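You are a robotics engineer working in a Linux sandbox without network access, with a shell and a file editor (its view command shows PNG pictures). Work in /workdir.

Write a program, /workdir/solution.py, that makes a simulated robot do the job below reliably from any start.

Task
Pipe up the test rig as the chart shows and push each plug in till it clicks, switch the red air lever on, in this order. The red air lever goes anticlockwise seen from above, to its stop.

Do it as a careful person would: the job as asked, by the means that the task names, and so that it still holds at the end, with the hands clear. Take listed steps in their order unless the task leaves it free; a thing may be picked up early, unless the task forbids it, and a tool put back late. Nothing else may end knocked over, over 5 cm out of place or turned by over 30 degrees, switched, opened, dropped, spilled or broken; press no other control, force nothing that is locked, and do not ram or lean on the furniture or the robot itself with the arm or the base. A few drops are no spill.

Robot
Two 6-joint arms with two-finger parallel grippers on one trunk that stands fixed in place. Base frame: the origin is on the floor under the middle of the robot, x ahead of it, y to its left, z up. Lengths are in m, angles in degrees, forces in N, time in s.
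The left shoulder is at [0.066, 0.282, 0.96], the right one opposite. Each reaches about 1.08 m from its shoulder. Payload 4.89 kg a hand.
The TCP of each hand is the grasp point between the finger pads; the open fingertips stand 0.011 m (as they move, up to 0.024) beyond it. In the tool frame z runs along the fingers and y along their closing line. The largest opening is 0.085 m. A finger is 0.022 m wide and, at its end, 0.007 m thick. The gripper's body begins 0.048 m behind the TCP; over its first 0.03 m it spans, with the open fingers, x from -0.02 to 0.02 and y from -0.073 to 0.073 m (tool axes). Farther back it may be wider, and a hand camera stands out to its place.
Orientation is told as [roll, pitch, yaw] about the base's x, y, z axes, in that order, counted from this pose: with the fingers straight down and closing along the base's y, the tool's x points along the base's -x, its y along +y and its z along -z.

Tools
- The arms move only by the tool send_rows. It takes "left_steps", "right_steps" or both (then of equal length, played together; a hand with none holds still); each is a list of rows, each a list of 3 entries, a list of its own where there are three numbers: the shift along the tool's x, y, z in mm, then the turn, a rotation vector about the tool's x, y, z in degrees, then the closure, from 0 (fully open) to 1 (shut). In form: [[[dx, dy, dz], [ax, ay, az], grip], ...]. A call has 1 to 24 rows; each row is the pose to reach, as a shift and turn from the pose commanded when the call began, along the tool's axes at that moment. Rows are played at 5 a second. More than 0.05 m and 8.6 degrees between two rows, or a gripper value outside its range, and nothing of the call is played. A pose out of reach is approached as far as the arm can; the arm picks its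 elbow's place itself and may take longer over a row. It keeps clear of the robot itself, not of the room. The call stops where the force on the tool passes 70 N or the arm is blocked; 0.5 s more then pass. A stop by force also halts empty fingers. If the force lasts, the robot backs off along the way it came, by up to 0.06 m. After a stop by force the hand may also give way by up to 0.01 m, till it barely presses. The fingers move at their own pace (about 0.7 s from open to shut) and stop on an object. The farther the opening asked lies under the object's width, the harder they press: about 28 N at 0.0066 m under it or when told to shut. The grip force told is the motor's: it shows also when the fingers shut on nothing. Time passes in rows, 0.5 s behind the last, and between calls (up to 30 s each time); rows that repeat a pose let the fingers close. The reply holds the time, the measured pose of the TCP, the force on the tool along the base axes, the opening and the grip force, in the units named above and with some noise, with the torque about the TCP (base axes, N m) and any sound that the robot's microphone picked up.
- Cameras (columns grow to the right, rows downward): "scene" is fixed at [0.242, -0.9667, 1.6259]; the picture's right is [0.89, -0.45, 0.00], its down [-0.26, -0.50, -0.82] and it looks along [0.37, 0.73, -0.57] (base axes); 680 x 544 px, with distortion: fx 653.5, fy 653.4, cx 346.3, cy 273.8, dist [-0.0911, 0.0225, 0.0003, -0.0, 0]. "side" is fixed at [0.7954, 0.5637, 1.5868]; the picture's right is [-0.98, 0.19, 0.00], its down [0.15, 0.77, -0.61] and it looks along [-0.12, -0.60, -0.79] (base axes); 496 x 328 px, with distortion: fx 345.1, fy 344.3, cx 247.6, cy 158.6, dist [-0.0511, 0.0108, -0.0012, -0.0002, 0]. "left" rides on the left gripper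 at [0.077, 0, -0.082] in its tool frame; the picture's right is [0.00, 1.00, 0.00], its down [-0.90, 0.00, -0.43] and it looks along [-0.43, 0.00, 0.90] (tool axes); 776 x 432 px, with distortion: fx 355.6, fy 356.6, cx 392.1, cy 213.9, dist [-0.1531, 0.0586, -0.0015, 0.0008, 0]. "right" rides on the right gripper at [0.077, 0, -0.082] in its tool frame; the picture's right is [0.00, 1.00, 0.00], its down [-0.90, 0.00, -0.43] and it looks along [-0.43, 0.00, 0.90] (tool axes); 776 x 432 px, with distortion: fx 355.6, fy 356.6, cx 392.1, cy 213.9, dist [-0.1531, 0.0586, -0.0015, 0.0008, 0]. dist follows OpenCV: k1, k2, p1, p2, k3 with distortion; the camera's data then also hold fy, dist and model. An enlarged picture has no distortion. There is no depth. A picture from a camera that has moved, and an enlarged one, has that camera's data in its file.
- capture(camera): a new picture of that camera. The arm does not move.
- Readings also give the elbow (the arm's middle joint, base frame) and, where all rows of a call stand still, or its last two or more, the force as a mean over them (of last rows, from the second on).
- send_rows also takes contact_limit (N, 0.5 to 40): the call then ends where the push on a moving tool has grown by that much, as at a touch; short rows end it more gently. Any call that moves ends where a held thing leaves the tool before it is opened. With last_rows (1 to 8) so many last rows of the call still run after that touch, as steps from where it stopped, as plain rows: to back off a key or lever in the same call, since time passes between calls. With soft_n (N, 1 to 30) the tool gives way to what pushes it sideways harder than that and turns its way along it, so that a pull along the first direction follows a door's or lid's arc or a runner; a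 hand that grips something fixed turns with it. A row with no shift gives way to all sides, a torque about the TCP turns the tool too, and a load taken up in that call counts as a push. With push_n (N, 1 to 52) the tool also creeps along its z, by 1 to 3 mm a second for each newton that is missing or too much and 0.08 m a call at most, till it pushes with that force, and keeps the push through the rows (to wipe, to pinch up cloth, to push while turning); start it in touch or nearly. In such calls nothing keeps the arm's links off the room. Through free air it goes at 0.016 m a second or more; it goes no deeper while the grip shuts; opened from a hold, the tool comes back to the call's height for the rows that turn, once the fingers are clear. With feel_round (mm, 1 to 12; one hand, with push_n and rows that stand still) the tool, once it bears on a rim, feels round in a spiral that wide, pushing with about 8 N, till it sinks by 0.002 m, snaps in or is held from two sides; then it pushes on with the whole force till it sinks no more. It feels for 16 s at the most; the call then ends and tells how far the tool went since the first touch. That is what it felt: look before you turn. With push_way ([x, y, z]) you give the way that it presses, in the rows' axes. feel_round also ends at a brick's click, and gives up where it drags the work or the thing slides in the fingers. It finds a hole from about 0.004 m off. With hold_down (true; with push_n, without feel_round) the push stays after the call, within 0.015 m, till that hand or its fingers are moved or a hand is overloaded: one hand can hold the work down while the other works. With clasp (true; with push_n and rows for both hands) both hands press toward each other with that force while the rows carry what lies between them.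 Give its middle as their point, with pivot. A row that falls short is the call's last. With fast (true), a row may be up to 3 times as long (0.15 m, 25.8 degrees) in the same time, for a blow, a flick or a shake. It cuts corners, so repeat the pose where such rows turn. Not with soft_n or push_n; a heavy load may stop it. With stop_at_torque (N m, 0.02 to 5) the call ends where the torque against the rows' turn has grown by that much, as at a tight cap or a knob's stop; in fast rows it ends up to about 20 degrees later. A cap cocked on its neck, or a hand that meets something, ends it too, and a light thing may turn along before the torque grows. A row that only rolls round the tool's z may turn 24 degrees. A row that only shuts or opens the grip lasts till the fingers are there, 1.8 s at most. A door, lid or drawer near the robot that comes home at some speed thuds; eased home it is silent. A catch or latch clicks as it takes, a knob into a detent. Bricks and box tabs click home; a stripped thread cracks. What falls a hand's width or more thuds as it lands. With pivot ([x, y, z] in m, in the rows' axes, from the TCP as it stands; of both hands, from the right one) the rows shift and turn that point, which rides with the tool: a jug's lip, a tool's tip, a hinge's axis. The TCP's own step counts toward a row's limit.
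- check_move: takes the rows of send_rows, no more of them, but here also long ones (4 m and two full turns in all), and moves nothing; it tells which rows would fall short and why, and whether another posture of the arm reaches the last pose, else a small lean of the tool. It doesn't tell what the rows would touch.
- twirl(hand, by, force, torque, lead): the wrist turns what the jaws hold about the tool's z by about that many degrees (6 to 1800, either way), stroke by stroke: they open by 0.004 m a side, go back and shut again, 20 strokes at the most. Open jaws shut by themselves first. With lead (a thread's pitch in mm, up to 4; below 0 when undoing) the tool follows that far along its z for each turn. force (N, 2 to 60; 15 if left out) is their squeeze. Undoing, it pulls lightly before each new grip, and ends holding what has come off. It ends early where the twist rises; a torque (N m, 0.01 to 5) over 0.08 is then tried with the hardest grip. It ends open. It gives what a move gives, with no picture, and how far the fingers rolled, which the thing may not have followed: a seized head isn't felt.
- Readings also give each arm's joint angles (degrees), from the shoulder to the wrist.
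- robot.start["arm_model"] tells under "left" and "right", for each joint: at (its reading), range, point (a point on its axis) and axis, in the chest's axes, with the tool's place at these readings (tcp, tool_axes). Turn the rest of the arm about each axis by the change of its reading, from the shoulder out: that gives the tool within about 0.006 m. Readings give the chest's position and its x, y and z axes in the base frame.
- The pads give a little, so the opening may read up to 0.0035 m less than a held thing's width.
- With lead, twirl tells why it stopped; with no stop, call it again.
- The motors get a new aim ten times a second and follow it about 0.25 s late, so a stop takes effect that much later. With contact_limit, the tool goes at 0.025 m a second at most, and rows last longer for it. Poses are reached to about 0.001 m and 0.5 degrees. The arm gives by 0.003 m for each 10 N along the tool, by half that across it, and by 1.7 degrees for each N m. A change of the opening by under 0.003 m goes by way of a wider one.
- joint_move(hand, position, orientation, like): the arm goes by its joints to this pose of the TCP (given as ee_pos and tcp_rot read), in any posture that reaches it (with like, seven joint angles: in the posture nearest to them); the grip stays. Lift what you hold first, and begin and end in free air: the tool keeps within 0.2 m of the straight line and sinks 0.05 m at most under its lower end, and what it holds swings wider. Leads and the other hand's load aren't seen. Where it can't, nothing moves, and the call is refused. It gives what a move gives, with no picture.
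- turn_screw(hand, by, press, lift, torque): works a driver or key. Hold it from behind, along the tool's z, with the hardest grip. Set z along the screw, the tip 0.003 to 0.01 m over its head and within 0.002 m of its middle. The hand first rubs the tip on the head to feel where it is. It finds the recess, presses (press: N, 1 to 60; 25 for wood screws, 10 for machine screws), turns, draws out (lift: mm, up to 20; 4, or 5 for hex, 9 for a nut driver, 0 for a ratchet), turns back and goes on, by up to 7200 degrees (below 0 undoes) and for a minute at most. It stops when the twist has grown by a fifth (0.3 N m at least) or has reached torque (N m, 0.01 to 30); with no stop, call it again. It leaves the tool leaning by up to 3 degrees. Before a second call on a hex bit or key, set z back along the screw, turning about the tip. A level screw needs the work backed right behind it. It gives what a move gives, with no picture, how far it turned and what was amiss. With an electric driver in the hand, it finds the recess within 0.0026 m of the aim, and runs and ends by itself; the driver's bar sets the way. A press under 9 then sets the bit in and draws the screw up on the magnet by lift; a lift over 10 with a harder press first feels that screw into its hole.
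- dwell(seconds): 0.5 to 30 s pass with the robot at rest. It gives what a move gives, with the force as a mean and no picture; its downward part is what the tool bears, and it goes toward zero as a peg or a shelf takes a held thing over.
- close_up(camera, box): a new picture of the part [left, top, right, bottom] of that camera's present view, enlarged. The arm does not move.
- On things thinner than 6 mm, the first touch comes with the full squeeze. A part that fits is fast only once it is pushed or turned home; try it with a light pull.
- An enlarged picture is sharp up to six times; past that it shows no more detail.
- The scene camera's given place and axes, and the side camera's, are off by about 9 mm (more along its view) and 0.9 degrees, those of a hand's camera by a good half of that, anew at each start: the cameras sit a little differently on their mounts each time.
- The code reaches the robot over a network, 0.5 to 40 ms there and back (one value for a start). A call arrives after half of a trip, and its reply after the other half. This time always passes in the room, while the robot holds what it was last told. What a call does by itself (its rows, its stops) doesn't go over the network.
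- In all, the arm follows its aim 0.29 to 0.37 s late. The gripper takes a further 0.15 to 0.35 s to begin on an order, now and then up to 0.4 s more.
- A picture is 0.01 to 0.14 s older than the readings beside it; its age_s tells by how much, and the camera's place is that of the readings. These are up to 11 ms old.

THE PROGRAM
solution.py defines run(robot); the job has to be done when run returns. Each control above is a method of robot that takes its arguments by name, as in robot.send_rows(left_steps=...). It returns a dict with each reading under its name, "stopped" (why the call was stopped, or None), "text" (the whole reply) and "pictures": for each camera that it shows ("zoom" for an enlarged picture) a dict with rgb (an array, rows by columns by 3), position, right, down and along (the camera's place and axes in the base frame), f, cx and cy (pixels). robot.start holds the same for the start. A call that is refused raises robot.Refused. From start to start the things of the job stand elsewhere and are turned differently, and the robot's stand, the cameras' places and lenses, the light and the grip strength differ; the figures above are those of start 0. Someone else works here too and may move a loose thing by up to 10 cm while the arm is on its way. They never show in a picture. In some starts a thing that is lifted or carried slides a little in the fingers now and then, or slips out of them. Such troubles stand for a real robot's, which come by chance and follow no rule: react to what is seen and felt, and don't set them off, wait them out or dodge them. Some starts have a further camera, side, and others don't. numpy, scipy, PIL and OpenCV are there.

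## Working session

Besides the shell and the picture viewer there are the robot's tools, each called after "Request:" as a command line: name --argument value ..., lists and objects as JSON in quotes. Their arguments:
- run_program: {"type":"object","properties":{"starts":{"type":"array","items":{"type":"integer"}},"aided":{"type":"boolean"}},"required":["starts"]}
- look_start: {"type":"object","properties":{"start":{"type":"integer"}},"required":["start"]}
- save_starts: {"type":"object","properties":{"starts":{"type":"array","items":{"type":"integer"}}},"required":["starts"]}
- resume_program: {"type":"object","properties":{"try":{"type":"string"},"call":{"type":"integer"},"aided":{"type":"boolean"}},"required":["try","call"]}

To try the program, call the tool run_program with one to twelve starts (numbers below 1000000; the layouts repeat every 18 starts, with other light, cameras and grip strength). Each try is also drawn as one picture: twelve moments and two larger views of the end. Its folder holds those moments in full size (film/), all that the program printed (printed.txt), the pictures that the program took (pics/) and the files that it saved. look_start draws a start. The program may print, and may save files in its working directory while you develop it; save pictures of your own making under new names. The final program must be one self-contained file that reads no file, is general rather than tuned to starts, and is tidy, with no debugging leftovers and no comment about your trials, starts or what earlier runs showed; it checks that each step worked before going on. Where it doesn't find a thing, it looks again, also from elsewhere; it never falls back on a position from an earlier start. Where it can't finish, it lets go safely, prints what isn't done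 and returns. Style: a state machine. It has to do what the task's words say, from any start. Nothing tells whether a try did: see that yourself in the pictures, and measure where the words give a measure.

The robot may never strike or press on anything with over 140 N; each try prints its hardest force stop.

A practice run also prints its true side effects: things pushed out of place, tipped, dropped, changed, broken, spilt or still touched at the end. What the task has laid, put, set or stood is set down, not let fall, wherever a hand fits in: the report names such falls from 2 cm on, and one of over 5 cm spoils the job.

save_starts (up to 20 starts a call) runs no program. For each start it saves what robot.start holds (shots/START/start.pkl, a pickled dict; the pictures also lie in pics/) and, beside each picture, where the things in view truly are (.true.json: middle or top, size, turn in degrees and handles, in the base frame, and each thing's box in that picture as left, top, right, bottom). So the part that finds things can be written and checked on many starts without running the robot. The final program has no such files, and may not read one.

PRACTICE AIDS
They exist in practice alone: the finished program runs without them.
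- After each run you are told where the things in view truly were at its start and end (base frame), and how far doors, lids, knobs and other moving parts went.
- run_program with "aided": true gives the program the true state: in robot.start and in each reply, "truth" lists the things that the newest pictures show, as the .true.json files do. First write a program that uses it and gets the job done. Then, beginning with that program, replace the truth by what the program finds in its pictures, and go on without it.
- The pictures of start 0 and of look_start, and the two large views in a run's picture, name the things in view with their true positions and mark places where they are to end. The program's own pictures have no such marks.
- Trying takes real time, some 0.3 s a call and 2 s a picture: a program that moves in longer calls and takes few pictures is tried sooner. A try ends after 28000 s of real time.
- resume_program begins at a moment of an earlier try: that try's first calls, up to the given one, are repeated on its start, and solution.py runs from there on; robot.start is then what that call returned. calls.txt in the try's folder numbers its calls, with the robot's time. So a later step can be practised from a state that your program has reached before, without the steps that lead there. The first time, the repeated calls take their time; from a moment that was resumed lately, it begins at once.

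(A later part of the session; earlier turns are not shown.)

Request:
run_program --starts '[112,113,114,115,116,117,128,146,118,127,131,135]' --aided false

```text
start 112: the program ran to its end; ended at 568 s after 323 calls; force stops 0; side effects: none; picture: runs/012_start112/film.png
truly, at the start (base frame, m): yellow hose middle [0.688, 0.292, 0.743]; yellow plug middle [0.786, 0.362, 0.746], turned -82.0 degrees; yellow plug middle [0.802, 0.253, 0.746], turned -82.0 degrees; red hose middle [0.64, 0.086, 0.744]; red plug middle [0.726, 0.166, 0.746], turned -75.0 degrees; red plug middle [0.758, 0.072, 0.746], turned -72.0 degrees; black hose middle [0.708, 0.072, 0.743]; black plug middle [0.828, 0.087, 0.746], turned -110.0 degrees; black plug middle [0.788, -0.015, 0.746], turned -106.0 degrees; blue hose middle [0.59, -0.21, 0.742]; blue plug middle [0.685, -0.136, 0.746], turned -79.0 degrees; blue plug middle [0.706, -0.243, 0.746], turned -79.0 degrees; green hose middle [0.642, -0.345, 0.743]; green plug middle [0.754, -0.301, 0.746], turned -96.0 degrees; green plug middle [0.743, -0.411, 0.746], turned -96.0 degrees; red air lever middle [0.88, 0.296, 0.798], turned to 0.0 degrees (shut 0.0, open 90.0)
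truly, at the end (base frame, m): yellow hose middle [0.762, 0.085, 0.763]; yellow plug middle [0.863, 0.176, 0.78], turned -90.0 degrees; yellow plug middle [0.863, -0.004, 0.78], turned -90.0 degrees; red hose middle [0.758, 0.081, 0.76]; red plug middle [0.863, 0.124, 0.78], turned -89.0 degrees; red plug middle [0.863, 0.032, 0.78], turned -90.0 degrees; black hose middle [0.758, -0.151, 0.76]; black plug middle [0.863, -0.112, 0.78], turned -91.0 degrees; black plug middle [0.863, -0.19, 0.78], turned -90.0 degrees; blue hose middle [0.766, -0.173, 0.759]; blue plug middle [0.863, -0.076, 0.78], turned -90.0 degrees; blue plug middle [0.863, -0.271, 0.78], turned -90.0 degrees; green hose middle [0.782, -0.178, 0.769]; green plug middle [0.863, -0.04, 0.78], turned -90.0 degrees; green plug middle [0.863, -0.319, 0.78], turned -90.0 degrees; red air lever middle [0.854, 0.27, 0.798], turned to 90.0 degrees (shut 0.0, open 90.0)
truly, parts that move: red air lever turns from 0 (shut) to 90 (open) degrees: 0 at the start, 0 to 90 on the way, 90 at the end
The chart joins these ports, counted from the right: {'red': [7, 8], 'yellow': [6, 9], 'green': [0, 5], 'blue': [1, 4], 'black': [2, 3]}
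A blue plug clicked into port 4.
A blue plug clicked into port 1.
A black plug clicked into port 2.
A black plug clicked into port 3.
A red plug clicked into port 8.
A red plug clicked into port 7.
A yellow plug clicked into port 6.
A yellow plug clicked into port 9.
A green plug clicked into port 5.
A green plug clicked into port 0.
The air lever has turned by 91 degrees to its stop.
Done: the rig is piped up and the air is on.

start 113: the program ran to its end; ended at 637 s after 377 calls; force stops 0; side effects: none; picture: runs/012_start113/film.png
truly, at the start (base frame, m): yellow hose middle [0.632, 0.073, 0.743]; yellow plug middle [0.75, 0.098, 0.746], turned -105.0 degrees; yellow plug middle [0.721, -0.009, 0.746], turned -105.0 degrees; red hose middle [0.716, 0.039, 0.748]; red plug middle [0.819, 0.111, 0.746], turned -88.0 degrees; red plug middle [0.823, 0.001, 0.746], turned -88.0 degrees; black hose middle [0.722, -0.097, 0.743]; black plug middle [0.823, -0.031, 0.746], turned -84.0 degrees; black plug middle [0.834, -0.141, 0.746], turned -84.0 degrees; blue hose middle [0.644, -0.262, 0.743]; blue plug middle [0.735, -0.184, 0.746], turned -77.0 degrees; blue plug middle [0.761, -0.291, 0.746], turned -77.0 degrees; green hose middle [0.76, -0.528, 0.743]; green plug middle [0.818, -0.423, 0.746], turned -56.0 degrees; green plug middle [0.88, -0.514, 0.746], turned -56.0 degrees; red air lever middle [0.88, 0.196, 0.798], turned to 0.0 degrees (shut 0.0, open 90.0)
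truly, at the end (base frame, m): yellow hose middle [0.764, -0.014, 0.76]; yellow plug middle [0.863, 0.076, 0.78], turned -90.0 degrees; yellow plug middle [0.863, -0.104, 0.78], turned -90.0 degrees; red hose middle [0.76, -0.037, 0.763]; red plug middle [0.863, 0.024, 0.78], turned -90.0 degrees; red plug middle [0.863, -0.068, 0.78], turned -90.0 degrees; black hose middle [0.758, -0.251, 0.76]; black plug middle [0.863, -0.212, 0.78], turned -90.0 degrees; black plug middle [0.863, -0.29, 0.78], turned -90.0 degrees; blue hose middle [0.766, -0.273, 0.759]; blue plug middle [0.863, -0.176, 0.78], turned -90.0 degrees; blue plug middle [0.863, -0.371, 0.78], turned -90.0 degrees; green hose middle [0.783, -0.279, 0.769]; green plug middle [0.863, -0.14, 0.78], turned -90.0 degrees; green plug middle [0.863, -0.419, 0.78], turned -90.0 degrees; red air lever middle [0.854, 0.17, 0.798], turned to 90.0 degrees (shut 0.0, open 90.0)
truly, parts that move: red air lever turns from 0 (shut) to 90 (open) degrees: 0 at the start, 0 to 90 on the way, 90 at the end
The chart joins these ports, counted from the right: {'red': [7, 8], 'yellow': [6, 9], 'green': [0, 5], 'blue': [1, 4], 'black': [2, 3]}
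A blue plug clicked into port 1.
A blue plug clicked into port 4.
A black plug clicked into port 2.
A black plug clicked into port 3.
A yellow plug clicked into port 6.
Shifting a yellow plug to a free place.
A yellow plug clicked into port 9.
A red plug clicked into port 7.
A red plug clicked into port 8.
A green plug clicked into port 5.
Shifting a green plug to a free place.
A green plug clicked into port 0.
The air lever has turned by 91 degrees to its stop.
Done: the rig is piped up and the air is on.

start 114: the program ran to its end; ended at 568 s after 323 calls; force stops 0; side effects: none; picture: runs/012_start114/film.png
truly, at the start (base frame, m): yellow hose middle [0.656, 0.329, 0.743]; yellow plug middle [0.776, 0.316, 0.746], turned -123.0 degrees; yellow plug middle [0.716, 0.224, 0.746], turned -123.0 degrees; red hose middle [0.698, 0.108, 0.743]; red plug middle [0.793, 0.181, 0.746], turned -80.0 degrees; red plug middle [0.813, 0.072, 0.746], turned -80.0 degrees; black hose middle [0.6, 0.082, 0.743]; black plug middle [0.708, 0.134, 0.747], turned -93.0 degrees; black plug middle [0.706, 0.024, 0.746], turned -91.0 degrees; blue hose middle [0.625, -0.108, 0.743]; blue plug middle [0.725, -0.042, 0.746], turned -84.0 degrees; blue plug middle [0.737, -0.152, 0.746], turned -84.0 degrees; green hose middle [0.586, -0.256, 0.742]; green plug middle [0.69, -0.197, 0.746], turned -87.0 degrees; green plug middle [0.695, -0.306, 0.746], turned -87.0 degrees; red air lever middle [0.88, 0.296, 0.798], turned to 0.0 degrees (shut 0.0, open 90.0)
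truly, at the end (base frame, m): yellow hose middle [0.763, 0.085, 0.764]; yellow plug middle [0.863, 0.176, 0.78], turned -90.0 degrees; yellow plug middle [0.863, -0.004, 0.78], turned -90.0 degrees; red hose middle [0.758, 0.081, 0.76]; red plug middle [0.863, 0.124, 0.78], turned -90.0 degrees; red plug middle [0.863, 0.032, 0.78], turned -90.0 degrees; black hose middle [0.758, -0.152, 0.76]; black plug middle [0.863, -0.112, 0.78], turned -90.0 degrees; black plug middle [0.863, -0.19, 0.78], turned -90.0 degrees; blue hose middle [0.766, -0.174, 0.759]; blue plug middle [0.863, -0.076, 0.78], turned -90.0 degrees; blue plug middle [0.863, -0.271, 0.78], turned -90.0 degrees; green hose middle [0.783, -0.178, 0.77]; green plug middle [0.863, -0.04, 0.78], turned -90.0 degrees; green plug middle [0.863, -0.319, 0.78], turned -91.0 degrees; red air lever middle [0.854, 0.27, 0.798], turned to 90.0 degrees (shut 0.0, open 90.0)
truly, parts that move: red air lever turns from 0 (shut) to 90 (open) degrees: 0 at the start, 0 to 90 on the way, 90 at the end
The chart joins these ports, counted from the right: {'red': [7, 8], 'yellow': [6, 9], 'green': [0, 5], 'blue': [1, 4], 'black': [2, 3]}
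A blue plug clicked into port 1.
A blue plug clicked into port 4.
A black plug clicked into port 2.
A black plug clicked into port 3.
A red plug clicked into port 7.
A red plug clicked into port 8.
A green plug clicked into port 5.
A green plug clicked into port 0.
A yellow plug clicked into port 6.
A yellow plug clicked into port 9.
The air lever has turned by 90 degrees to its stop.
Done: the rig is piped up and the air is on.

start 115: the program ran to its end; ended at 717 s after 418 calls; force stops 0; side effects: none; picture: runs/012_start115/film.png
truly, at the start (base frame, m): yellow hose middle [0.654, 0.247, 0.743]; yellow plug middle [0.747, 0.324, 0.746], turned -78.0 degrees; yellow plug middle [0.771, 0.216, 0.746], turned -78.0 degrees; red hose middle [0.681, 0.079, 0.743]; red plug middle [0.775, 0.153, 0.746], turned -79.0 degrees; red plug middle [0.796, 0.045, 0.746], turned -79.0 degrees; black hose middle [0.644, -0.073, 0.744]; black plug middle [0.728, 0.013, 0.746], turned -71.0 degrees; black plug middle [0.764, -0.091, 0.746], turned -72.0 degrees; blue hose middle [0.696, -0.15, 0.743]; blue plug middle [0.816, -0.137, 0.746], turned -111.0 degrees; blue plug middle [0.777, -0.24, 0.746], turned -111.0 degrees; green hose middle [0.574, -0.306, 0.74]; green plug middle [0.694, -0.312, 0.746], turned -120.0 degrees; green plug middle [0.64, -0.407, 0.746], turned -120.0 degrees; red air lever middle [0.88, 0.296, 0.798], turned to 0.0 degrees (shut 0.0, open 90.0)
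truly, at the end (base frame, m): yellow hose middle [0.762, 0.083, 0.763]; yellow plug middle [0.863, 0.176, 0.78], turned -89.0 degrees; yellow plug middle [0.863, -0.004, 0.78], turned -89.0 degrees; red hose middle [0.758, 0.08, 0.76]; red plug middle [0.863, 0.124, 0.78], turned -90.0 degrees; red plug middle [0.863, 0.032, 0.78], turned -90.0 degrees; black hose middle [0.8, -0.111, 0.766]; black plug middle [0.863, -0.112, 0.78], turned -90.0 degrees; black plug middle [0.863, -0.19, 0.78], turned -90.0 degrees; blue hose middle [0.766, -0.174, 0.759]; blue plug middle [0.863, -0.076, 0.78], turned -90.0 degrees; blue plug middle [0.863, -0.271, 0.78], turned -90.0 degrees; green hose middle [0.783, -0.178, 0.768]; green plug middle [0.863, -0.04, 0.78], turned -90.0 degrees; green plug middle [0.863, -0.319, 0.78], turned -90.0 degrees; red air lever middle [0.854, 0.27, 0.798], turned to 90.0 degrees (shut 0.0, open 90.0)
truly, parts that move: red air lever turns from 0 (shut) to 90 (open) degrees: 0 at the start, 0 to 90 on the way, 90 at the end
The chart joins these ports, counted from the right: {'red': [7, 8], 'yellow': [6, 9], 'green': [0, 5], 'blue': [1, 4], 'black': [2, 3]}
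A black plug clicked into port 2.
A black plug clicked into port 3.
A red plug clicked into port 7.
A red plug clicked into port 8.
Shifting a blue plug to a free place.
Could not push it in till it clicks: the plug does not sit well in the fingers.
A blue plug clicked into port 1.
Shifting a blue plug to a free place.
Shifting a blue plug to a free place.
A blue plug clicked into port 4.
A yellow plug clicked into port 6.
A yellow plug clicked into port 9.
A green plug clicked into port 5.
A green plug clicked into port 0.
The air lever has turned by 91 degrees to its stop.
Done: the rig is piped up and the air is on.

start 116: the program ran to its end; ended at 546 s after 324 calls; force stops 0; side effects: none; picture: runs/012_start116/film.png
truly, at the start (base frame, m): yellow hose middle [0.728, 0.334, 0.743]; yellow plug middle [0.844, 0.365, 0.746], turned -102.0 degrees; yellow plug middle [0.821, 0.258, 0.746], turned -102.0 degrees; red hose middle [0.705, 0.139, 0.743]; red plug middle [0.82, 0.174, 0.746], turned -100.0 degrees; red plug middle [0.801, 0.066, 0.746], turned -100.0 degrees; black hose middle [0.609, -0.002, 0.743]; black plug middle [0.729, 0.002, 0.746], turned -115.0 degrees; black plug middle [0.682, -0.097, 0.746], turned -115.0 degrees; blue hose middle [0.727, -0.151, 0.743]; blue plug middle [0.831, -0.078, 0.746], turned -89.0 degrees; blue plug middle [0.832, -0.188, 0.746], turned -89.0 degrees; green hose middle [0.696, -0.341, 0.743]; green plug middle [0.815, -0.323, 0.746], turned -109.0 degrees; green plug middle [0.78, -0.427, 0.746], turned -109.0 degrees; red air lever middle [0.88, 0.296, 0.798], turned to 0.0 degrees (shut 0.0, open 90.0)
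truly, at the end (base frame, m): yellow hose middle [0.762, 0.085, 0.764]; yellow plug middle [0.863, 0.176, 0.78], turned -90.0 degrees; yellow plug middle [0.863, -0.004, 0.78], turned -90.0 degrees; red hose middle [0.758, 0.081, 0.76]; red plug middle [0.863, 0.124, 0.78], turned -90.0 degrees; red plug middle [0.863, 0.032, 0.78], turned -90.0 degrees; black hose middle [0.758, -0.152, 0.76]; black plug middle [0.863, -0.112, 0.78], turned -90.0 degrees; black plug middle [0.863, -0.19, 0.78], turned -90.0 degrees; blue hose middle [0.767, -0.183, 0.759]; blue plug middle [0.863, -0.076, 0.78], turned -90.0 degrees; blue plug middle [0.863, -0.271, 0.78], turned -90.0 degrees; green hose middle [0.783, -0.178, 0.77]; green plug middle [0.863, -0.04, 0.78], turned -90.0 degrees; green plug middle [0.863, -0.319, 0.78], turned -90.0 degrees; red air lever middle [0.854, 0.27, 0.798], turned to 90.0 degrees (shut 0.0, open 90.0)
truly, parts that move: red air lever turns from 0 (shut) to 90 (open) degrees: 0 at the start, 0 to 90 on the way, 90 at the end
The chart joins these ports, counted from the right: {'red': [7, 8], 'yellow': [6, 9], 'green': [0, 5], 'blue': [1, 4], 'black': [2, 3]}
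A blue plug clicked into port 1.
A blue plug clicked into port 4.
A black plug clicked into port 2.
A black plug clicked into port 3.
A red plug clicked into port 7.
A red plug clicked into port 8.
A yellow plug clicked into port 6.
A yellow plug clicked into port 9.
A green plug clicked into port 5.
A green plug clicked into port 0.
The air lever has turned by 91 degrees to its stop.
Done: the rig is piped up and the air is on.

start 117: the program ran to its end; ended at 578 s after 327 calls; force stops 0; side effects: none; picture: runs/012_start117/film.png
truly, at the start (base frame, m): yellow hose middle [0.717, 0.173, 0.743]; yellow plug middle [0.805, 0.256, 0.746], turned -74.0 degrees; yellow plug middle [0.835, 0.15, 0.746], turned -74.0 degrees; red hose middle [0.708, -0.067, 0.743]; red plug middle [0.819, -0.019, 0.746], turned -94.0 degrees; red plug middle [0.811, -0.129, 0.746], turned -94.0 degrees; black hose middle [0.686, -0.027, 0.744]; black plug middle [0.798, 0.018, 0.746], turned -95.0 degrees; black plug middle [0.788, -0.091, 0.746], turned -96.0 degrees; blue hose middle [0.6, -0.179, 0.743]; blue plug middle [0.715, -0.143, 0.746], turned -100.0 degrees; blue plug middle [0.696, -0.251, 0.746], turned -100.0 degrees; green hose middle [0.698, -0.445, 0.743]; green plug middle [0.808, -0.396, 0.746], turned -93.0 degrees; green plug middle [0.802, -0.506, 0.746], turned -93.0 degrees; red air lever middle [0.88, 0.196, 0.798], turned to 0.0 degrees (shut 0.0, open 90.0)
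truly, at the end (base frame, m): yellow hose middle [0.762, -0.014, 0.763]; yellow plug middle [0.863, 0.076, 0.78], turned -91.0 degrees; yellow plug middle [0.863, -0.104, 0.78], turned -90.0 degrees; red hose middle [0.758, -0.02, 0.76]; red plug middle [0.863, 0.024, 0.78], turned -90.0 degrees; red plug middle [0.863, -0.068, 0.78], turned -89.0 degrees; black hose middle [0.758, -0.251, 0.76]; black plug middle [0.863, -0.212, 0.78], turned -90.0 degrees; black plug middle [0.863, -0.29, 0.78], turned -90.0 degrees; blue hose middle [0.766, -0.273, 0.759]; blue plug middle [0.863, -0.176, 0.78], turned -90.0 degrees; blue plug middle [0.863, -0.371, 0.78], turned -90.0 degrees; green hose middle [0.783, -0.279, 0.77]; green plug middle [0.863, -0.14, 0.78], turned -90.0 degrees; green plug middle [0.863, -0.419, 0.78], turned -90.0 degrees; red air lever middle [0.854, 0.17, 0.798], turned to 90.0 degrees (shut 0.0, open 90.0)
truly, parts that move: red air lever turns from 0 (shut) to 90 (open) degrees: 0 at the start, 0 to 90 on the way, 90 at the end
The chart joins these ports, counted from the right: {'red': [7, 8], 'yellow': [6, 9], 'green': [0, 5], 'blue': [1, 4], 'black': [2, 3]}
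A blue plug clicked into port 1.
A blue plug clicked into port 4.
A black plug clicked into port 2.
A black plug clicked into port 3.
A red plug clicked into port 8.
A red plug clicked into port 7.
A green plug clicked into port 5.
A green plug clicked into port 0.
A yellow plug clicked into port 6.
A yellow plug clicked into port 9.
The air lever has turned by 90 degrees to its stop.
Done: the rig is piped up and the air is on.

start 128: the program ran to its end; ended at 818 s after 492 calls; force stops 0; side effects: none; picture: runs/012_start128/film.png
truly, at the start (base frame, m): yellow hose middle [0.767, 0.224, 0.743]; yellow plug middle [0.864, 0.296, 0.746], turned -81.0 degrees; yellow plug middle [0.881, 0.187, 0.746], turned -81.0 degrees; red hose middle [0.671, 0.028, 0.743]; red plug middle [0.766, 0.101, 0.746], turned -80.0 degrees; red plug middle [0.786, -0.007, 0.746], turned -80.0 degrees; black hose middle [0.619, -0.102, 0.744]; black plug middle [0.715, -0.029, 0.747], turned -77.0 degrees; black plug middle [0.734, -0.139, 0.746], turned -81.0 degrees; blue hose middle [0.624, -0.097, 0.745]; blue plug middle [0.745, -0.078, 0.746], turned -109.0 degrees; blue plug middle [0.707, -0.183, 0.746], turned -106.0 degrees; green hose middle [0.677, -0.31, 0.743]; green plug middle [0.796, -0.296, 0.746], turned -111.0 degrees; green plug middle [0.758, -0.399, 0.746], turned -111.0 degrees; red air lever middle [0.88, 0.246, 0.798], turned to 0.0 degrees (shut 0.0, open 90.0)
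truly, at the end (base frame, m): yellow hose middle [0.762, 0.035, 0.764]; yellow plug middle [0.863, 0.126, 0.78], turned -90.0 degrees; yellow plug middle [0.863, -0.054, 0.78], turned -90.0 degrees; red hose middle [0.758, 0.031, 0.76]; red plug middle [0.863, 0.074, 0.78], turned -90.0 degrees; red plug middle [0.863, -0.018, 0.78], turned -90.0 degrees; black hose middle [0.778, -0.229, 0.77]; black plug middle [0.863, -0.162, 0.78], turned 91.0 degrees; black plug middle [0.863, -0.24, 0.78], turned 90.0 degrees; blue hose middle [0.672, -0.349, 0.757]; blue plug middle [0.547, -0.352, 0.656], turned 0.0 degrees; blue plug middle [0.862, -0.321, 0.78], turned -89.0 degrees; green hose middle [0.782, -0.229, 0.772]; green plug middle [0.863, -0.09, 0.78], turned -90.0 degrees; green plug middle [0.863, -0.369, 0.78], turned -90.0 degrees; red air lever middle [0.88, 0.246, 0.798], turned to 0.0 degrees (shut 0.0, open 90.0)
truly, parts that move: red air lever turns from 0 (shut) to 90 (open) degrees: 0 at the start, 0 to 0 on the way, 0 at the end
The chart joins these ports, counted from the right: {'red': [7, 8], 'yellow': [6, 9], 'green': [0, 5], 'blue': [1, 4], 'black': [2, 3]}
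A blue plug clicked into port 1.
Shifting a blue plug to a free place.
Shifting a blue plug to a free place.
Shifting a blue plug to a free place.
Shifting a blue plug to a free place.
Could not draw a badly lying plug to a free place: it did not come all the way.
No loose blue plug is in sight.
A red plug clicked into port 7.
A red plug clicked into port 8.
Shifting a yellow plug to a free place.
A yellow plug clicked into port 6.
A yellow plug clicked into port 9.
A black plug clicked into port 3.
Shifting a black plug to a free place.
A black plug clicked into port 2.
A green plug clicked into port 5.
Shifting a green plug to a free place.
A green plug clicked into port 0.
No loose blue plug is in sight.
No loose blue plug is in sight.
Could not look closely at that plug and at what lies round it: the plug no longer lies where it did.
Not done: the blue hose is missing in ports [4].
Not done: the air lever is not at its stop.

start 146: the program ran to its end; ended at 937 s after 566 calls; force stops 0; side effects: none; picture: runs/012_start146/film.png
truly, at the start (base frame, m): yellow hose middle [0.767, 0.224, 0.743]; yellow plug middle [0.864, 0.296, 0.746], turned -81.0 degrees; yellow plug middle [0.881, 0.187, 0.746], turned -81.0 degrees; red hose middle [0.671, 0.028, 0.743]; red plug middle [0.766, 0.101, 0.746], turned -80.0 degrees; red plug middle [0.786, -0.007, 0.746], turned -80.0 degrees; black hose middle [0.619, -0.102, 0.744]; black plug middle [0.715, -0.029, 0.747], turned -77.0 degrees; black plug middle [0.734, -0.139, 0.746], turned -81.0 degrees; blue hose middle [0.624, -0.097, 0.745]; blue plug middle [0.745, -0.078, 0.746], turned -109.0 degrees; blue plug middle [0.707, -0.183, 0.746], turned -106.0 degrees; green hose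 middle [0.677, -0.31, 0.743]; green plug middle [0.796, -0.296, 0.746], turned -111.0 degrees; green plug middle [0.758, -0.399, 0.746], turned -111.0 degrees; red air lever middle [0.88, 0.246, 0.798], turned to 0.0 degrees (shut 0.0, open 90.0)
truly, at the end (base frame, m): yellow hose middle [0.762, 0.038, 0.76]; yellow plug middle [0.863, 0.126, 0.78], turned -90.0 degrees; yellow plug middle [0.863, -0.054, 0.78], turned -90.0 degrees; red hose middle [0.763, 0.042, 0.76]; red plug middle [0.863, 0.074, 0.78], turned -90.0 degrees; red plug middle [0.863, -0.018, 0.78], turned -90.0 degrees; black hose middle [0.764, -0.214, 0.761]; black plug middle [0.863, -0.162, 0.78], turned -91.0 degrees; black plug middle [0.863, -0.24, 0.78], turned -90.0 degrees; blue hose middle [0.767, -0.211, 0.758]; blue plug middle [0.861, -0.126, 0.78], turned -90.0 degrees; blue plug middle [0.863, -0.321, 0.78], turned -91.0 degrees; green hose middle [0.784, -0.228, 0.764]; green plug middle [0.863, -0.09, 0.78], turned -90.0 degrees; green plug middle [0.863, -0.369, 0.78], turned -91.0 degrees; red air lever middle [0.854, 0.22, 0.798], turned to 90.0 degrees (shut 0.0, open 90.0)
truly, parts that move: red air lever turns from 0 (shut) to 90 (open) degrees: 0 at the start, 0 to 90 on the way, 90 at the end
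The chart joins these ports, counted from the right: {'red': [7, 8], 'yellow': [6, 9], 'green': [0, 5], 'blue': [1, 4], 'black': [2, 3]}
A blue plug clicked into port 1.
A blue plug clicked into port 4.
Shifting a black plug to a free place.
A black plug clicked into port 2.
Shifting a black plug to a free place.
Could not draw a badly lying plug to a free place: it did not come all the way.
Shifting a black plug to a free place.
Could not draw a badly lying plug to a free place: it did not come all the way.
Shifting a black plug to a free place.
Could not draw a badly lying plug to a free place: the fingers missed it.
Shifting a black plug to a free place.
Could not draw a badly lying plug to a free place: it did not come all the way.
Could not push it in till it clicks: it slipped out.
A red plug clicked into port 7.
A red plug clicked into port 8.
Shifting a yellow plug to a free place.
Could not bring it before its port: it slipped out.
A yellow plug clicked into port 6.
A yellow plug clicked into port 9.
Shifting a green plug to a free place.
Shifting a green plug to a free place.
A green plug clicked into port 5.
A green plug clicked into port 0.
Shifting a black plug to a free place.
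A black plug clicked into port 3.
The air lever has turned by 90 degrees to its stop.
Done: the rig is piped up and the air is on.

start 118: the program ran to its end; ended at 592 s after 343 calls; force stops 0; side effects: none; picture: runs/012_start118/film.png
truly, at the start (base frame, m): yellow hose middle [0.756, 0.318, 0.743]; yellow plug middle [0.877, 0.319, 0.746], turned -116.0 degrees; yellow plug middle [0.828, 0.221, 0.746], turned -116.0 degrees; red hose middle [0.697, 0.041, 0.744]; red plug middle [0.813, 0.072, 0.746], turned -102.0 degrees; red plug middle [0.79, -0.036, 0.746], turned -102.0 degrees; black hose middle [0.71, -0.048, 0.743]; black plug middle [0.818, 0.001, 0.746], turned -94.0 degrees; black plug middle [0.816, -0.109, 0.746], turned -93.0 degrees; blue hose middle [0.591, -0.13, 0.742]; blue plug middle [0.675, -0.044, 0.746], turned -71.0 degrees; blue plug middle [0.71, -0.148, 0.746], turned -71.0 degrees; green hose middle [0.681, -0.319, 0.743]; green plug middle [0.799, -0.294, 0.746], turned -105.0 degrees; green plug middle [0.77, -0.4, 0.746], turned -105.0 degrees; red air lever middle [0.88, 0.296, 0.798], turned to 0.0 degrees (shut 0.0, open 90.0)
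truly, at the end (base frame, m): yellow hose middle [0.762, 0.085, 0.762]; yellow plug middle [0.863, 0.176, 0.779], turned -90.0 degrees; yellow plug middle [0.863, -0.004, 0.779], turned -90.0 degrees; red hose middle [0.758, 0.079, 0.76]; red plug middle [0.863, 0.124, 0.78], turned -90.0 degrees; red plug middle [0.863, 0.032, 0.78], turned -89.0 degrees; black hose middle [0.758, -0.146, 0.76]; black plug middle [0.863, -0.112, 0.78], turned -90.0 degrees; black plug middle [0.863, -0.19, 0.779], turned -90.0 degrees; blue hose middle [0.765, -0.175, 0.762]; blue plug middle [0.863, -0.076, 0.78], turned -90.0 degrees; blue plug middle [0.863, -0.271, 0.78], turned -90.0 degrees; green hose middle [0.782, -0.178, 0.77]; green plug middle [0.863, -0.04, 0.78], turned -90.0 degrees; green plug middle [0.863, -0.319, 0.78], turned -90.0 degrees; red air lever middle [0.854, 0.27, 0.798], turned to 90.0 degrees (shut 0.0, open 90.0)
truly, parts that move: red air lever turns from 0 (shut) to 90 (open) degrees: 0 at the start, 0 to 90 on the way, 90 at the end
The chart joins these ports, counted from the right: {'red': [7, 8], 'yellow': [6, 9], 'green': [0, 5], 'blue': [1, 4], 'black': [2, 3]}
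A blue plug clicked into port 1.
A blue plug clicked into port 4.
A black plug clicked into port 2.
A black plug clicked into port 3.
A red plug clicked into port 8.
Shifting a red plug to a free place.
A red plug clicked into port 7.
A yellow plug clicked into port 6.
A yellow plug clicked into port 9.
A green plug clicked into port 5.
A green plug clicked into port 0.
The air lever has turned by 91 degrees to its stop.
Done: the rig is piped up and the air is on.

start 127: the program ran to its end; ended at 691 s after 405 calls; force stops 0; side effects: none; picture: runs/012_start127/film.png
truly, at the start (base frame, m): yellow hose middle [0.63, 0.136, 0.743]; yellow plug middle [0.725, 0.21, 0.746], turned -79.0 degrees; yellow plug middle [0.746, 0.102, 0.746], turned -79.0 degrees; red hose middle [0.697, 0.001, 0.743]; red plug middle [0.802, 0.06, 0.746], turned -88.0 degrees; red plug middle [0.806, -0.05, 0.746], turned -88.0 degrees; black hose middle [0.646, -0.106, 0.743]; black plug middle [0.723, -0.031, 0.746], turned -65.0 degrees; black plug middle [0.77, -0.131, 0.746], turned -65.0 degrees; blue hose middle [0.564, -0.188, 0.739]; blue plug middle [0.683, -0.176, 0.746], turned -111.0 degrees; blue plug middle [0.643, -0.278, 0.746], turned -111.0 degrees; green hose middle [0.685, -0.39, 0.743]; green plug middle [0.805, -0.378, 0.746], turned -111.0 degrees; green plug middle [0.764, -0.481, 0.746], turned -111.0 degrees; red air lever middle [0.88, 0.196, 0.798], turned to 0.0 degrees (shut 0.0, open 90.0)
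truly, at the end (base frame, m): yellow hose middle [0.762, -0.015, 0.763]; yellow plug middle [0.863, 0.076, 0.78], turned -90.0 degrees; yellow plug middle [0.863, -0.104, 0.78], turned -90.0 degrees; red hose middle [0.758, -0.019, 0.76]; red plug middle [0.863, 0.024, 0.78], turned -90.0 degrees; red plug middle [0.863, -0.068, 0.78], turned -90.0 degrees; black hose middle [0.764, -0.228, 0.759]; black plug middle [0.863, -0.212, 0.78], turned -91.0 degrees; black plug middle [0.863, -0.29, 0.78], turned -90.0 degrees; blue hose middle [0.767, -0.28, 0.759]; blue plug middle [0.863, -0.176, 0.78], turned -90.0 degrees; blue plug middle [0.863, -0.371, 0.78], turned -90.0 degrees; green hose middle [0.783, -0.279, 0.767]; green plug middle [0.863, -0.14, 0.78], turned -90.0 degrees; green plug middle [0.863, -0.419, 0.78], turned -90.0 degrees; red air lever middle [0.854, 0.17, 0.798], turned to 90.0 degrees (shut 0.0, open 90.0)
truly, parts that move: red air lever turns from 0 (shut) to 90 (open) degrees: 0 at the start, 0 to 90 on the way, 90 at the end
The chart joins these ports, counted from the right: {'red': [7, 8], 'yellow': [6, 9], 'green': [0, 5], 'blue': [1, 4], 'black': [2, 3]}
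A blue plug clicked into port 1.
Shifting a blue plug to a free place.
A blue plug clicked into port 4.
Could not bring it before its port: it slipped out.
A black plug clicked into port 2.
Shifting a black plug to a free place.
A black plug clicked into port 3.
A red plug clicked into port 7.
A red plug clicked into port 8.
A yellow plug clicked into port 6.
A yellow plug clicked into port 9.
Shifting a green plug to a free place.
A green plug clicked into port 5.
A green plug clicked into port 0.
The air lever has turned by 91 degrees to its stop.
Done: the rig is piped up and the air is on.

start 131: the program ran to its end; ended at 793 s after 473 calls; force stops 0; side effects: none; picture: runs/012_start131/film.png
truly, at the start (base frame, m): yellow hose middle [0.632, 0.073, 0.743]; yellow plug middle [0.75, 0.098, 0.746], turned -105.0 degrees; yellow plug middle [0.721, -0.009, 0.746], turned -105.0 degrees; red hose middle [0.716, 0.039, 0.748]; red plug middle [0.819, 0.111, 0.746], turned -88.0 degrees; red plug middle [0.823, 0.001, 0.746], turned -88.0 degrees; black hose middle [0.722, -0.097, 0.743]; black plug middle [0.823, -0.031, 0.746], turned -84.0 degrees; black plug middle [0.834, -0.141, 0.746], turned -84.0 degrees; blue hose middle [0.644, -0.262, 0.743]; blue plug middle [0.735, -0.184, 0.746], turned -77.0 degrees; blue plug middle [0.761, -0.291, 0.746], turned -77.0 degrees; green hose middle [0.76, -0.528, 0.743]; green plug middle [0.818, -0.423, 0.746], turned -56.0 degrees; green plug middle [0.88, -0.514, 0.746], turned -56.0 degrees; red air lever middle [0.88, 0.196, 0.798], turned to 0.0 degrees (shut 0.0, open 90.0)
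truly, at the end (base frame, m): yellow hose middle [0.763, -0.015, 0.765]; yellow plug middle [0.863, 0.076, 0.78], turned -90.0 degrees; yellow plug middle [0.863, -0.104, 0.78], turned -89.0 degrees; red hose middle [0.761, -0.048, 0.763]; red plug middle [0.862, 0.023, 0.78], turned -89.0 degrees; red plug middle [0.863, -0.068, 0.779], turned -90.0 degrees; black hose middle [0.758, -0.25, 0.76]; black plug middle [0.863, -0.212, 0.78], turned -90.0 degrees; black plug middle [0.863, -0.29, 0.78], turned -90.0 degrees; blue hose middle [0.766, -0.274, 0.759]; blue plug middle [0.863, -0.176, 0.78], turned -90.0 degrees; blue plug middle [0.863, -0.371, 0.78], turned -90.0 degrees; green hose middle [0.783, -0.279, 0.77]; green plug middle [0.863, -0.14, 0.78], turned -90.0 degrees; green plug middle [0.863, -0.419, 0.78], turned -90.0 degrees; red air lever middle [0.854, 0.17, 0.798], turned to 90.0 degrees (shut 0.0, open 90.0)
truly, parts that move: red air lever turns from 0 (shut) to 90 (open) degrees: 0 at the start, 0 to 90 on the way, 90 at the end
The chart joins these ports, counted from the right: {'red': [7, 8], 'yellow': [6, 9], 'green': [0, 5], 'blue': [1, 4], 'black': [2, 3]}
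A blue plug clicked into port 1.
A blue plug clicked into port 4.
A black plug clicked into port 2.
A black plug clicked into port 3.
A yellow plug clicked into port 6.
Shifting a yellow plug to a free place.
Shifting a yellow plug to a free place.
Shifting a yellow plug to a free place.
Shifting a yellow plug to a free place.
Shifting a yellow plug to a free place.
A red plug clicked into port 8.
Shifting a red plug to a free place.
Could not draw a badly lying plug to a free place: it did not come all the way.
A red plug clicked into port 7.
A green plug clicked into port 5.
Shifting a green plug to a free place.
A green plug clicked into port 0.
A yellow plug clicked into port 9.
The air lever has turned by 91 degrees to its stop.
Done: the rig is piped up and the air is on.

start 135: the program ran to its end; ended at 559 s after 323 calls; force stops 0; side effects: none; picture: runs/012_start135/film.png
truly, at the start (base frame, m): yellow hose middle [0.717, 0.173, 0.743]; yellow plug middle [0.805, 0.256, 0.746], turned -74.0 degrees; yellow plug middle [0.835, 0.15, 0.746], turned -74.0 degrees; red hose middle [0.708, -0.067, 0.743]; red plug middle [0.819, -0.019, 0.746], turned -94.0 degrees; red plug middle [0.811, -0.129, 0.746], turned -94.0 degrees; black hose middle [0.686, -0.027, 0.744]; black plug middle [0.798, 0.018, 0.746], turned -95.0 degrees; black plug middle [0.788, -0.091, 0.746], turned -96.0 degrees; blue hose middle [0.6, -0.179, 0.743]; blue plug middle [0.715, -0.143, 0.746], turned -100.0 degrees; blue plug middle [0.696, -0.251, 0.746], turned -100.0 degrees; green hose middle [0.698, -0.445, 0.743]; green plug middle [0.808, -0.396, 0.746], turned -93.0 degrees; green plug middle [0.802, -0.506, 0.746], turned -93.0 degrees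; red air lever middle [0.88, 0.196, 0.798], turned to 0.0 degrees (shut 0.0, open 90.0)
truly, at the end (base frame, m): yellow hose middle [0.762, -0.016, 0.764]; yellow plug middle [0.863, 0.076, 0.78], turned -89.0 degrees; yellow plug middle [0.863, -0.104, 0.78], turned -89.0 degrees; red hose middle [0.758, -0.021, 0.76]; red plug middle [0.863, 0.024, 0.78], turned -89.0 degrees; red plug middle [0.863, -0.068, 0.78], turned -90.0 degrees; black hose middle [0.758, -0.25, 0.76]; black plug middle [0.863, -0.212, 0.78], turned -91.0 degrees; black plug middle [0.863, -0.29, 0.78], turned -90.0 degrees; blue hose middle [0.766, -0.274, 0.759]; blue plug middle [0.863, -0.176, 0.78], turned -90.0 degrees; blue plug middle [0.863, -0.371, 0.78], turned -90.0 degrees; green hose middle [0.782, -0.279, 0.77]; green plug middle [0.863, -0.14, 0.78], turned -90.0 degrees; green plug middle [0.863, -0.419, 0.78], turned -90.0 degrees; red air lever middle [0.854, 0.17, 0.798], turned to 90.0 degrees (shut 0.0, open 90.0)
truly, parts that move: red air lever turns from 0 (shut) to 90 (open) degrees: 0 at the start, 0 to 90 on the way, 90 at the end
The chart joins these ports, counted from the right: {'red': [7, 8], 'yellow': [6, 9], 'green': [0, 5], 'blue': [1, 4], 'black': [2, 3]}
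A blue plug clicked into port 1.
A blue plug clicked into port 4.
A black plug clicked into port 2.
A black plug clicked into port 3.
A red plug clicked into port 8.
A red plug clicked into port 7.
A yellow plug clicked into port 6.
A yellow plug clicked into port 9.
A green plug clicked into port 5.
A green plug clicked into port 0.
The air lever has turned by 90 degrees to its stop.
Done: the rig is piped up and the air is on.
```

View /workdir/runs/012_start128/film.png

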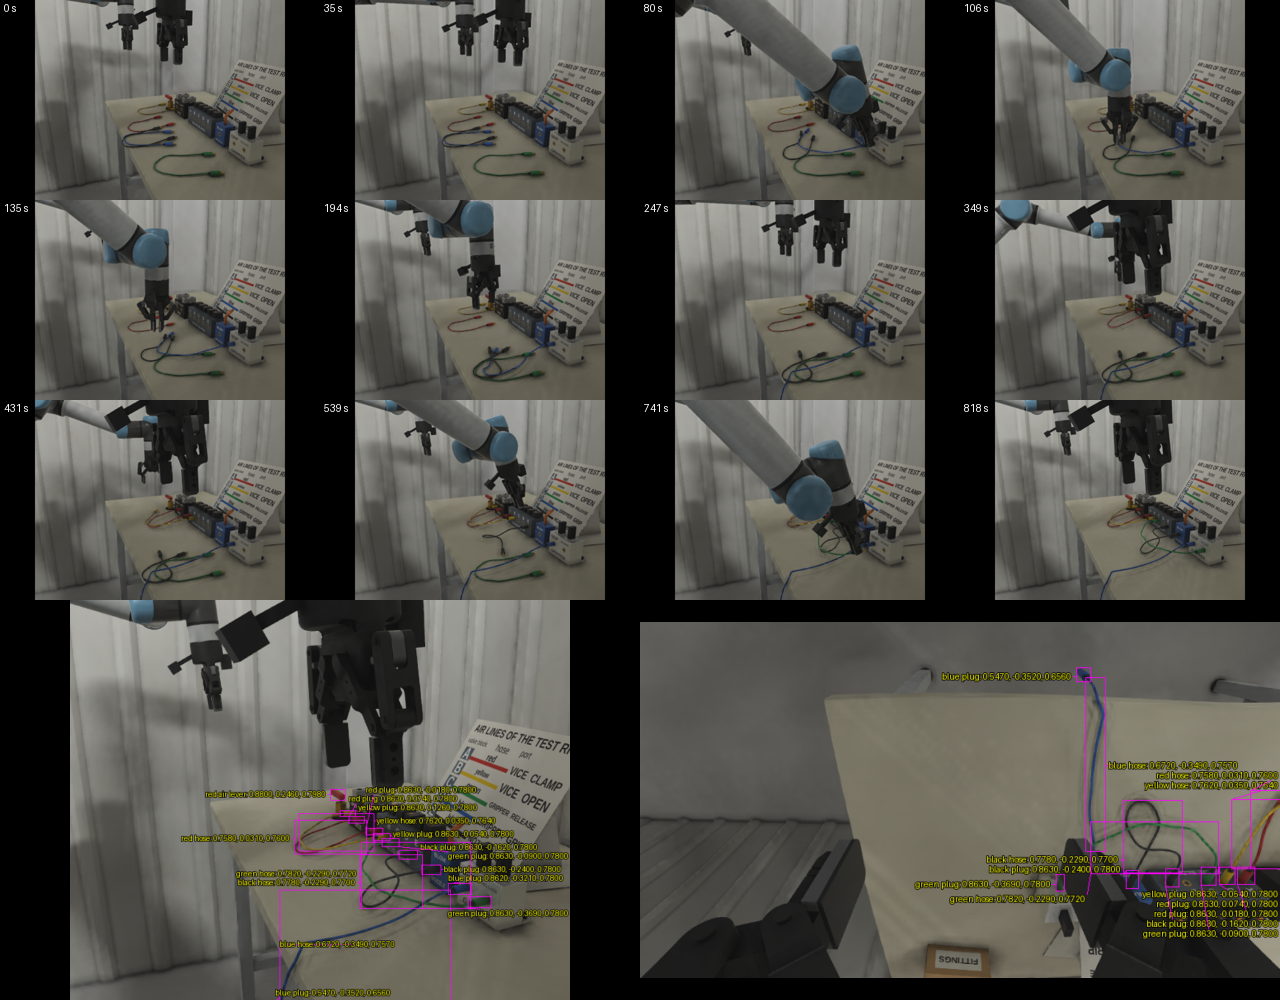

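```bash
cd /workdir && ls runs/012_start128 runs/012_start128/pics | head -150; wc -l runs/012_start128/calls.txt; sed -n 1,200p runs/012_start128/calls.txt | cut -c1-160
```

```text
runs/012_start128:
calls.txt
film
film.png
pics
printed.txt
solution.py

runs/012_start128/pics:
000_left.json
000_left.png
000_right.json
000_right.png
000_scene.json
000_scene.png
000_side.json
000_side.png
002_left.json
002_left.png
003_right.json
003_right.png
005_left.json
005_left.png
006_right.json
006_right.png
009_left.json
009_left.png
010_right.json
010_right.png
012_left.json
012_left.png
013_right.json
013_right.png
015_left.json
015_left.png
016_right.json
016_right.png
019_left.json
019_left.png
020_right.json
020_right.png
022_left.json
022_left.png
023_right.json
023_right.png
026_zoom.json
026_zoom.png
027_zoom.json
027_zoom.png
029_right.json
029_right.png
030_zoom.json
030_zoom.png
033_left.json
033_left.png
034_right.json
034_right.png
036_right.json
036_right.png
039_right.json
039_right.png
041_right.json
041_right.png
046_right.json
046_right.png
051_zoom.json
051_zoom.png
054_zoom.json
054_zoom.png
067_left.json
067_left.png
068_right.json
068_right.png
071_right.json
071_right.png
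073_right.json
073_right.png
076_right.json
076_right.png
080_right.json
080_right.png
093_left.json
093_left.png
094_right.json
094_right.png
096_right.json
096_right.png
099_right.json
099_right.png
101_right.json
101_right.png
106_right.json
106_right.png
118_left.json
118_left.png
119_right.json
119_right.png
122_right.json
122_right.png
124_right.json
124_right.png
126_right.json
126_right.png
131_right.json
131_right.png
142_left.json
142_left.png
143_right.json
143_right.png
146_right.json
146_right.png
148_right.json
148_right.png
150_right.json
150_right.png
155_right.json
155_right.png
166_left.json
166_left.png
167_right.json
167_right.png
169_left.json
169_left.png
170_right.json
170_right.png
173_left.json
173_left.png
174_right.json
174_right.png
176_left.json
176_left.png
177_right.json
177_right.png
179_left.json
179_left.png
180_right.json
180_right.png
182_left.json
182_left.png
183_right.json
183_right.png
186_left.json
186_left.png
187_right.json
187_right.png
189_left.json
189_left.png
191_left.json
191_left.png
193_left.json
492 runs/012_start128/calls.txt
1 2.2 s send_rows
2 2.2 s capture
3 2.2 s capture
4 4.2 s send_rows
5 4.2 s capture
6 4.2 s capture
7 8.9 s send_rows
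8 8.9 s capture
9 9.0 s capture
10 11.3 s send_rows
11 11.3 s capture
12 11.3 s capture
13 13.8 s send_rows
14 13.8 s capture
15 13.9 s capture
16 16.4 s send_rows
17 16.4 s capture
18 16.4 s capture
19 18.6 s send_rows
20 18.6 s capture
21 18.6 s capture
22 27.4 s send_rows
23 27.4 s close_up
24 27.4 s close_up
25 30.5 s send_rows
26 30.5 s capture
27 31.3 s close_up
28 35.1 s send_rows
29 35.1 s capture
30 35.2 s capture
31 40.0 s send_rows
32 40.0 s capture
33 43.1 s send_rows
34 43.1 s capture
35 46.3 s send_rows
36 46.3 s capture
37 46.8 s check_move
38 50.5 s send_rows
39 51.6 s send_rows
40 51.6 s capture
41 54.8 s send_rows
42 56.6 s send_rows
43 58.1 s send_rows
44 58.2 s close_up
45 69.2 s send_rows
46 69.2 s close_up
47 73.3 s send_rows
48 74.6 s send_rows
49 75.9 s send_rows
50 77.8 s send_rows
51 79.8 s send_rows
52 81.2 s send_rows
53 82.5 s send_rows
54 84.2 s send_rows
55 86.9 s send_rows
56 86.9 s capture
57 86.9 s capture
58 92.2 s send_rows
59 92.2 s capture
60 95.3 s send_rows
61 95.3 s capture
62 98.5 s send_rows
63 98.5 s capture
64 99.3 s check_move
65 101.8 s send_rows
66 102.9 s send_rows
67 102.9 s capture
68 105.8 s send_rows
69 107.7 s send_rows
70 108.6 s send_rows
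71 109.7 s send_rows
72 113.0 s send_rows
73 113.9 s send_rows
74 115.2 s send_rows
75 116.9 s send_rows
76 119.8 s send_rows
77 119.8 s capture
78 119.8 s capture
79 125.1 s send_rows
80 125.1 s capture
81 128.2 s send_rows
82 128.2 s capture
83 131.4 s send_rows
84 131.4 s capture
85 132.0 s check_move
86 133.9 s send_rows
87 135.0 s send_rows
88 135.0 s capture
89 138.0 s send_rows
90 139.9 s send_rows
91 140.8 s send_rows
92 142.3 s send_rows
93 146.8 s send_rows
94 148.0 s send_rows
95 149.3 s send_rows
96 151.0 s send_rows
97 154.3 s send_rows
98 154.3 s capture
99 154.3 s capture
100 159.8 s send_rows
101 159.8 s capture
102 162.9 s send_rows
103 162.9 s capture
104 166.0 s send_rows
105 166.0 s capture
106 166.8 s check_move
107 168.9 s send_rows
108 170.0 s send_rows
109 170.0 s capture
110 173.1 s send_rows
111 174.9 s send_rows
112 175.8 s send_rows
113 177.3 s send_rows
114 182.2 s send_rows
115 183.1 s send_rows
116 184.4 s send_rows
117 186.1 s send_rows
118 188.8 s send_rows
119 188.8 s capture
120 188.9 s capture
121 194.2 s send_rows
122 194.2 s capture
123 197.3 s send_rows
124 197.3 s capture
125 200.5 s send_rows
126 200.5 s capture
127 201.4 s check_move
128 203.7 s send_rows
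129 204.8 s send_rows
130 204.8 s capture
131 207.9 s send_rows
132 209.8 s send_rows
133 210.7 s send_rows
134 212.2 s send_rows
135 216.4 s send_rows
136 217.6 s send_rows
137 218.9 s send_rows
138 220.6 s send_rows
139 223.3 s send_rows
140 223.3 s capture
141 223.3 s capture
142 227.2 s send_rows
143 227.2 s capture
144 227.3 s capture
145 232.4 s send_rows
146 232.4 s capture
147 232.4 s capture
148 236.8 s send_rows
149 236.8 s capture
150 236.8 s capture
151 240.8 s send_rows
152 240.8 s capture
153 240.8 s capture
154 243.3 s send_rows
155 243.3 s capture
156 243.3 s capture
157 246.7 s send_rows
158 246.7 s capture
159 246.7 s capture
160 251.6 s send_rows
161 251.6 s capture
162 254.7 s send_rows
163 254.7 s capture
164 257.8 s send_rows
165 257.8 s capture
166 258.4 s check_move
167 261.9 s send_rows
168 263.0 s send_rows
169 263.0 s capture
170 266.1 s send_rows
171 267.8 s send_rows
172 269.3 s send_rows
173 269.3 s close_up
174 273.8 s send_rows
175 273.8 s close_up
176 277.9 s send_rows
177 279.4 s send_rows
178 280.7 s send_rows
179 282.4 s send_rows
180 284.5 s send_rows
181 286.0 s send_rows
182 287.3 s send_rows
183 289.0 s send_rows
184 291.7 s send_rows
185 291.8 s capture
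186 291.8 s capture
187 296.4 s send_rows
188 296.4 s capture
189 299.5 s send_rows
190 299.6 s capture
191 302.7 s send_rows
192 302.7 s capture
193 303.4 s check_move
194 307.1 s send_rows
195 308.2 s send_rows
196 308.2 s capture
197 311.3 s send_rows
198 313.0 s send_rows
199 314.5 s send_rows
200 314.5 s close_up
```

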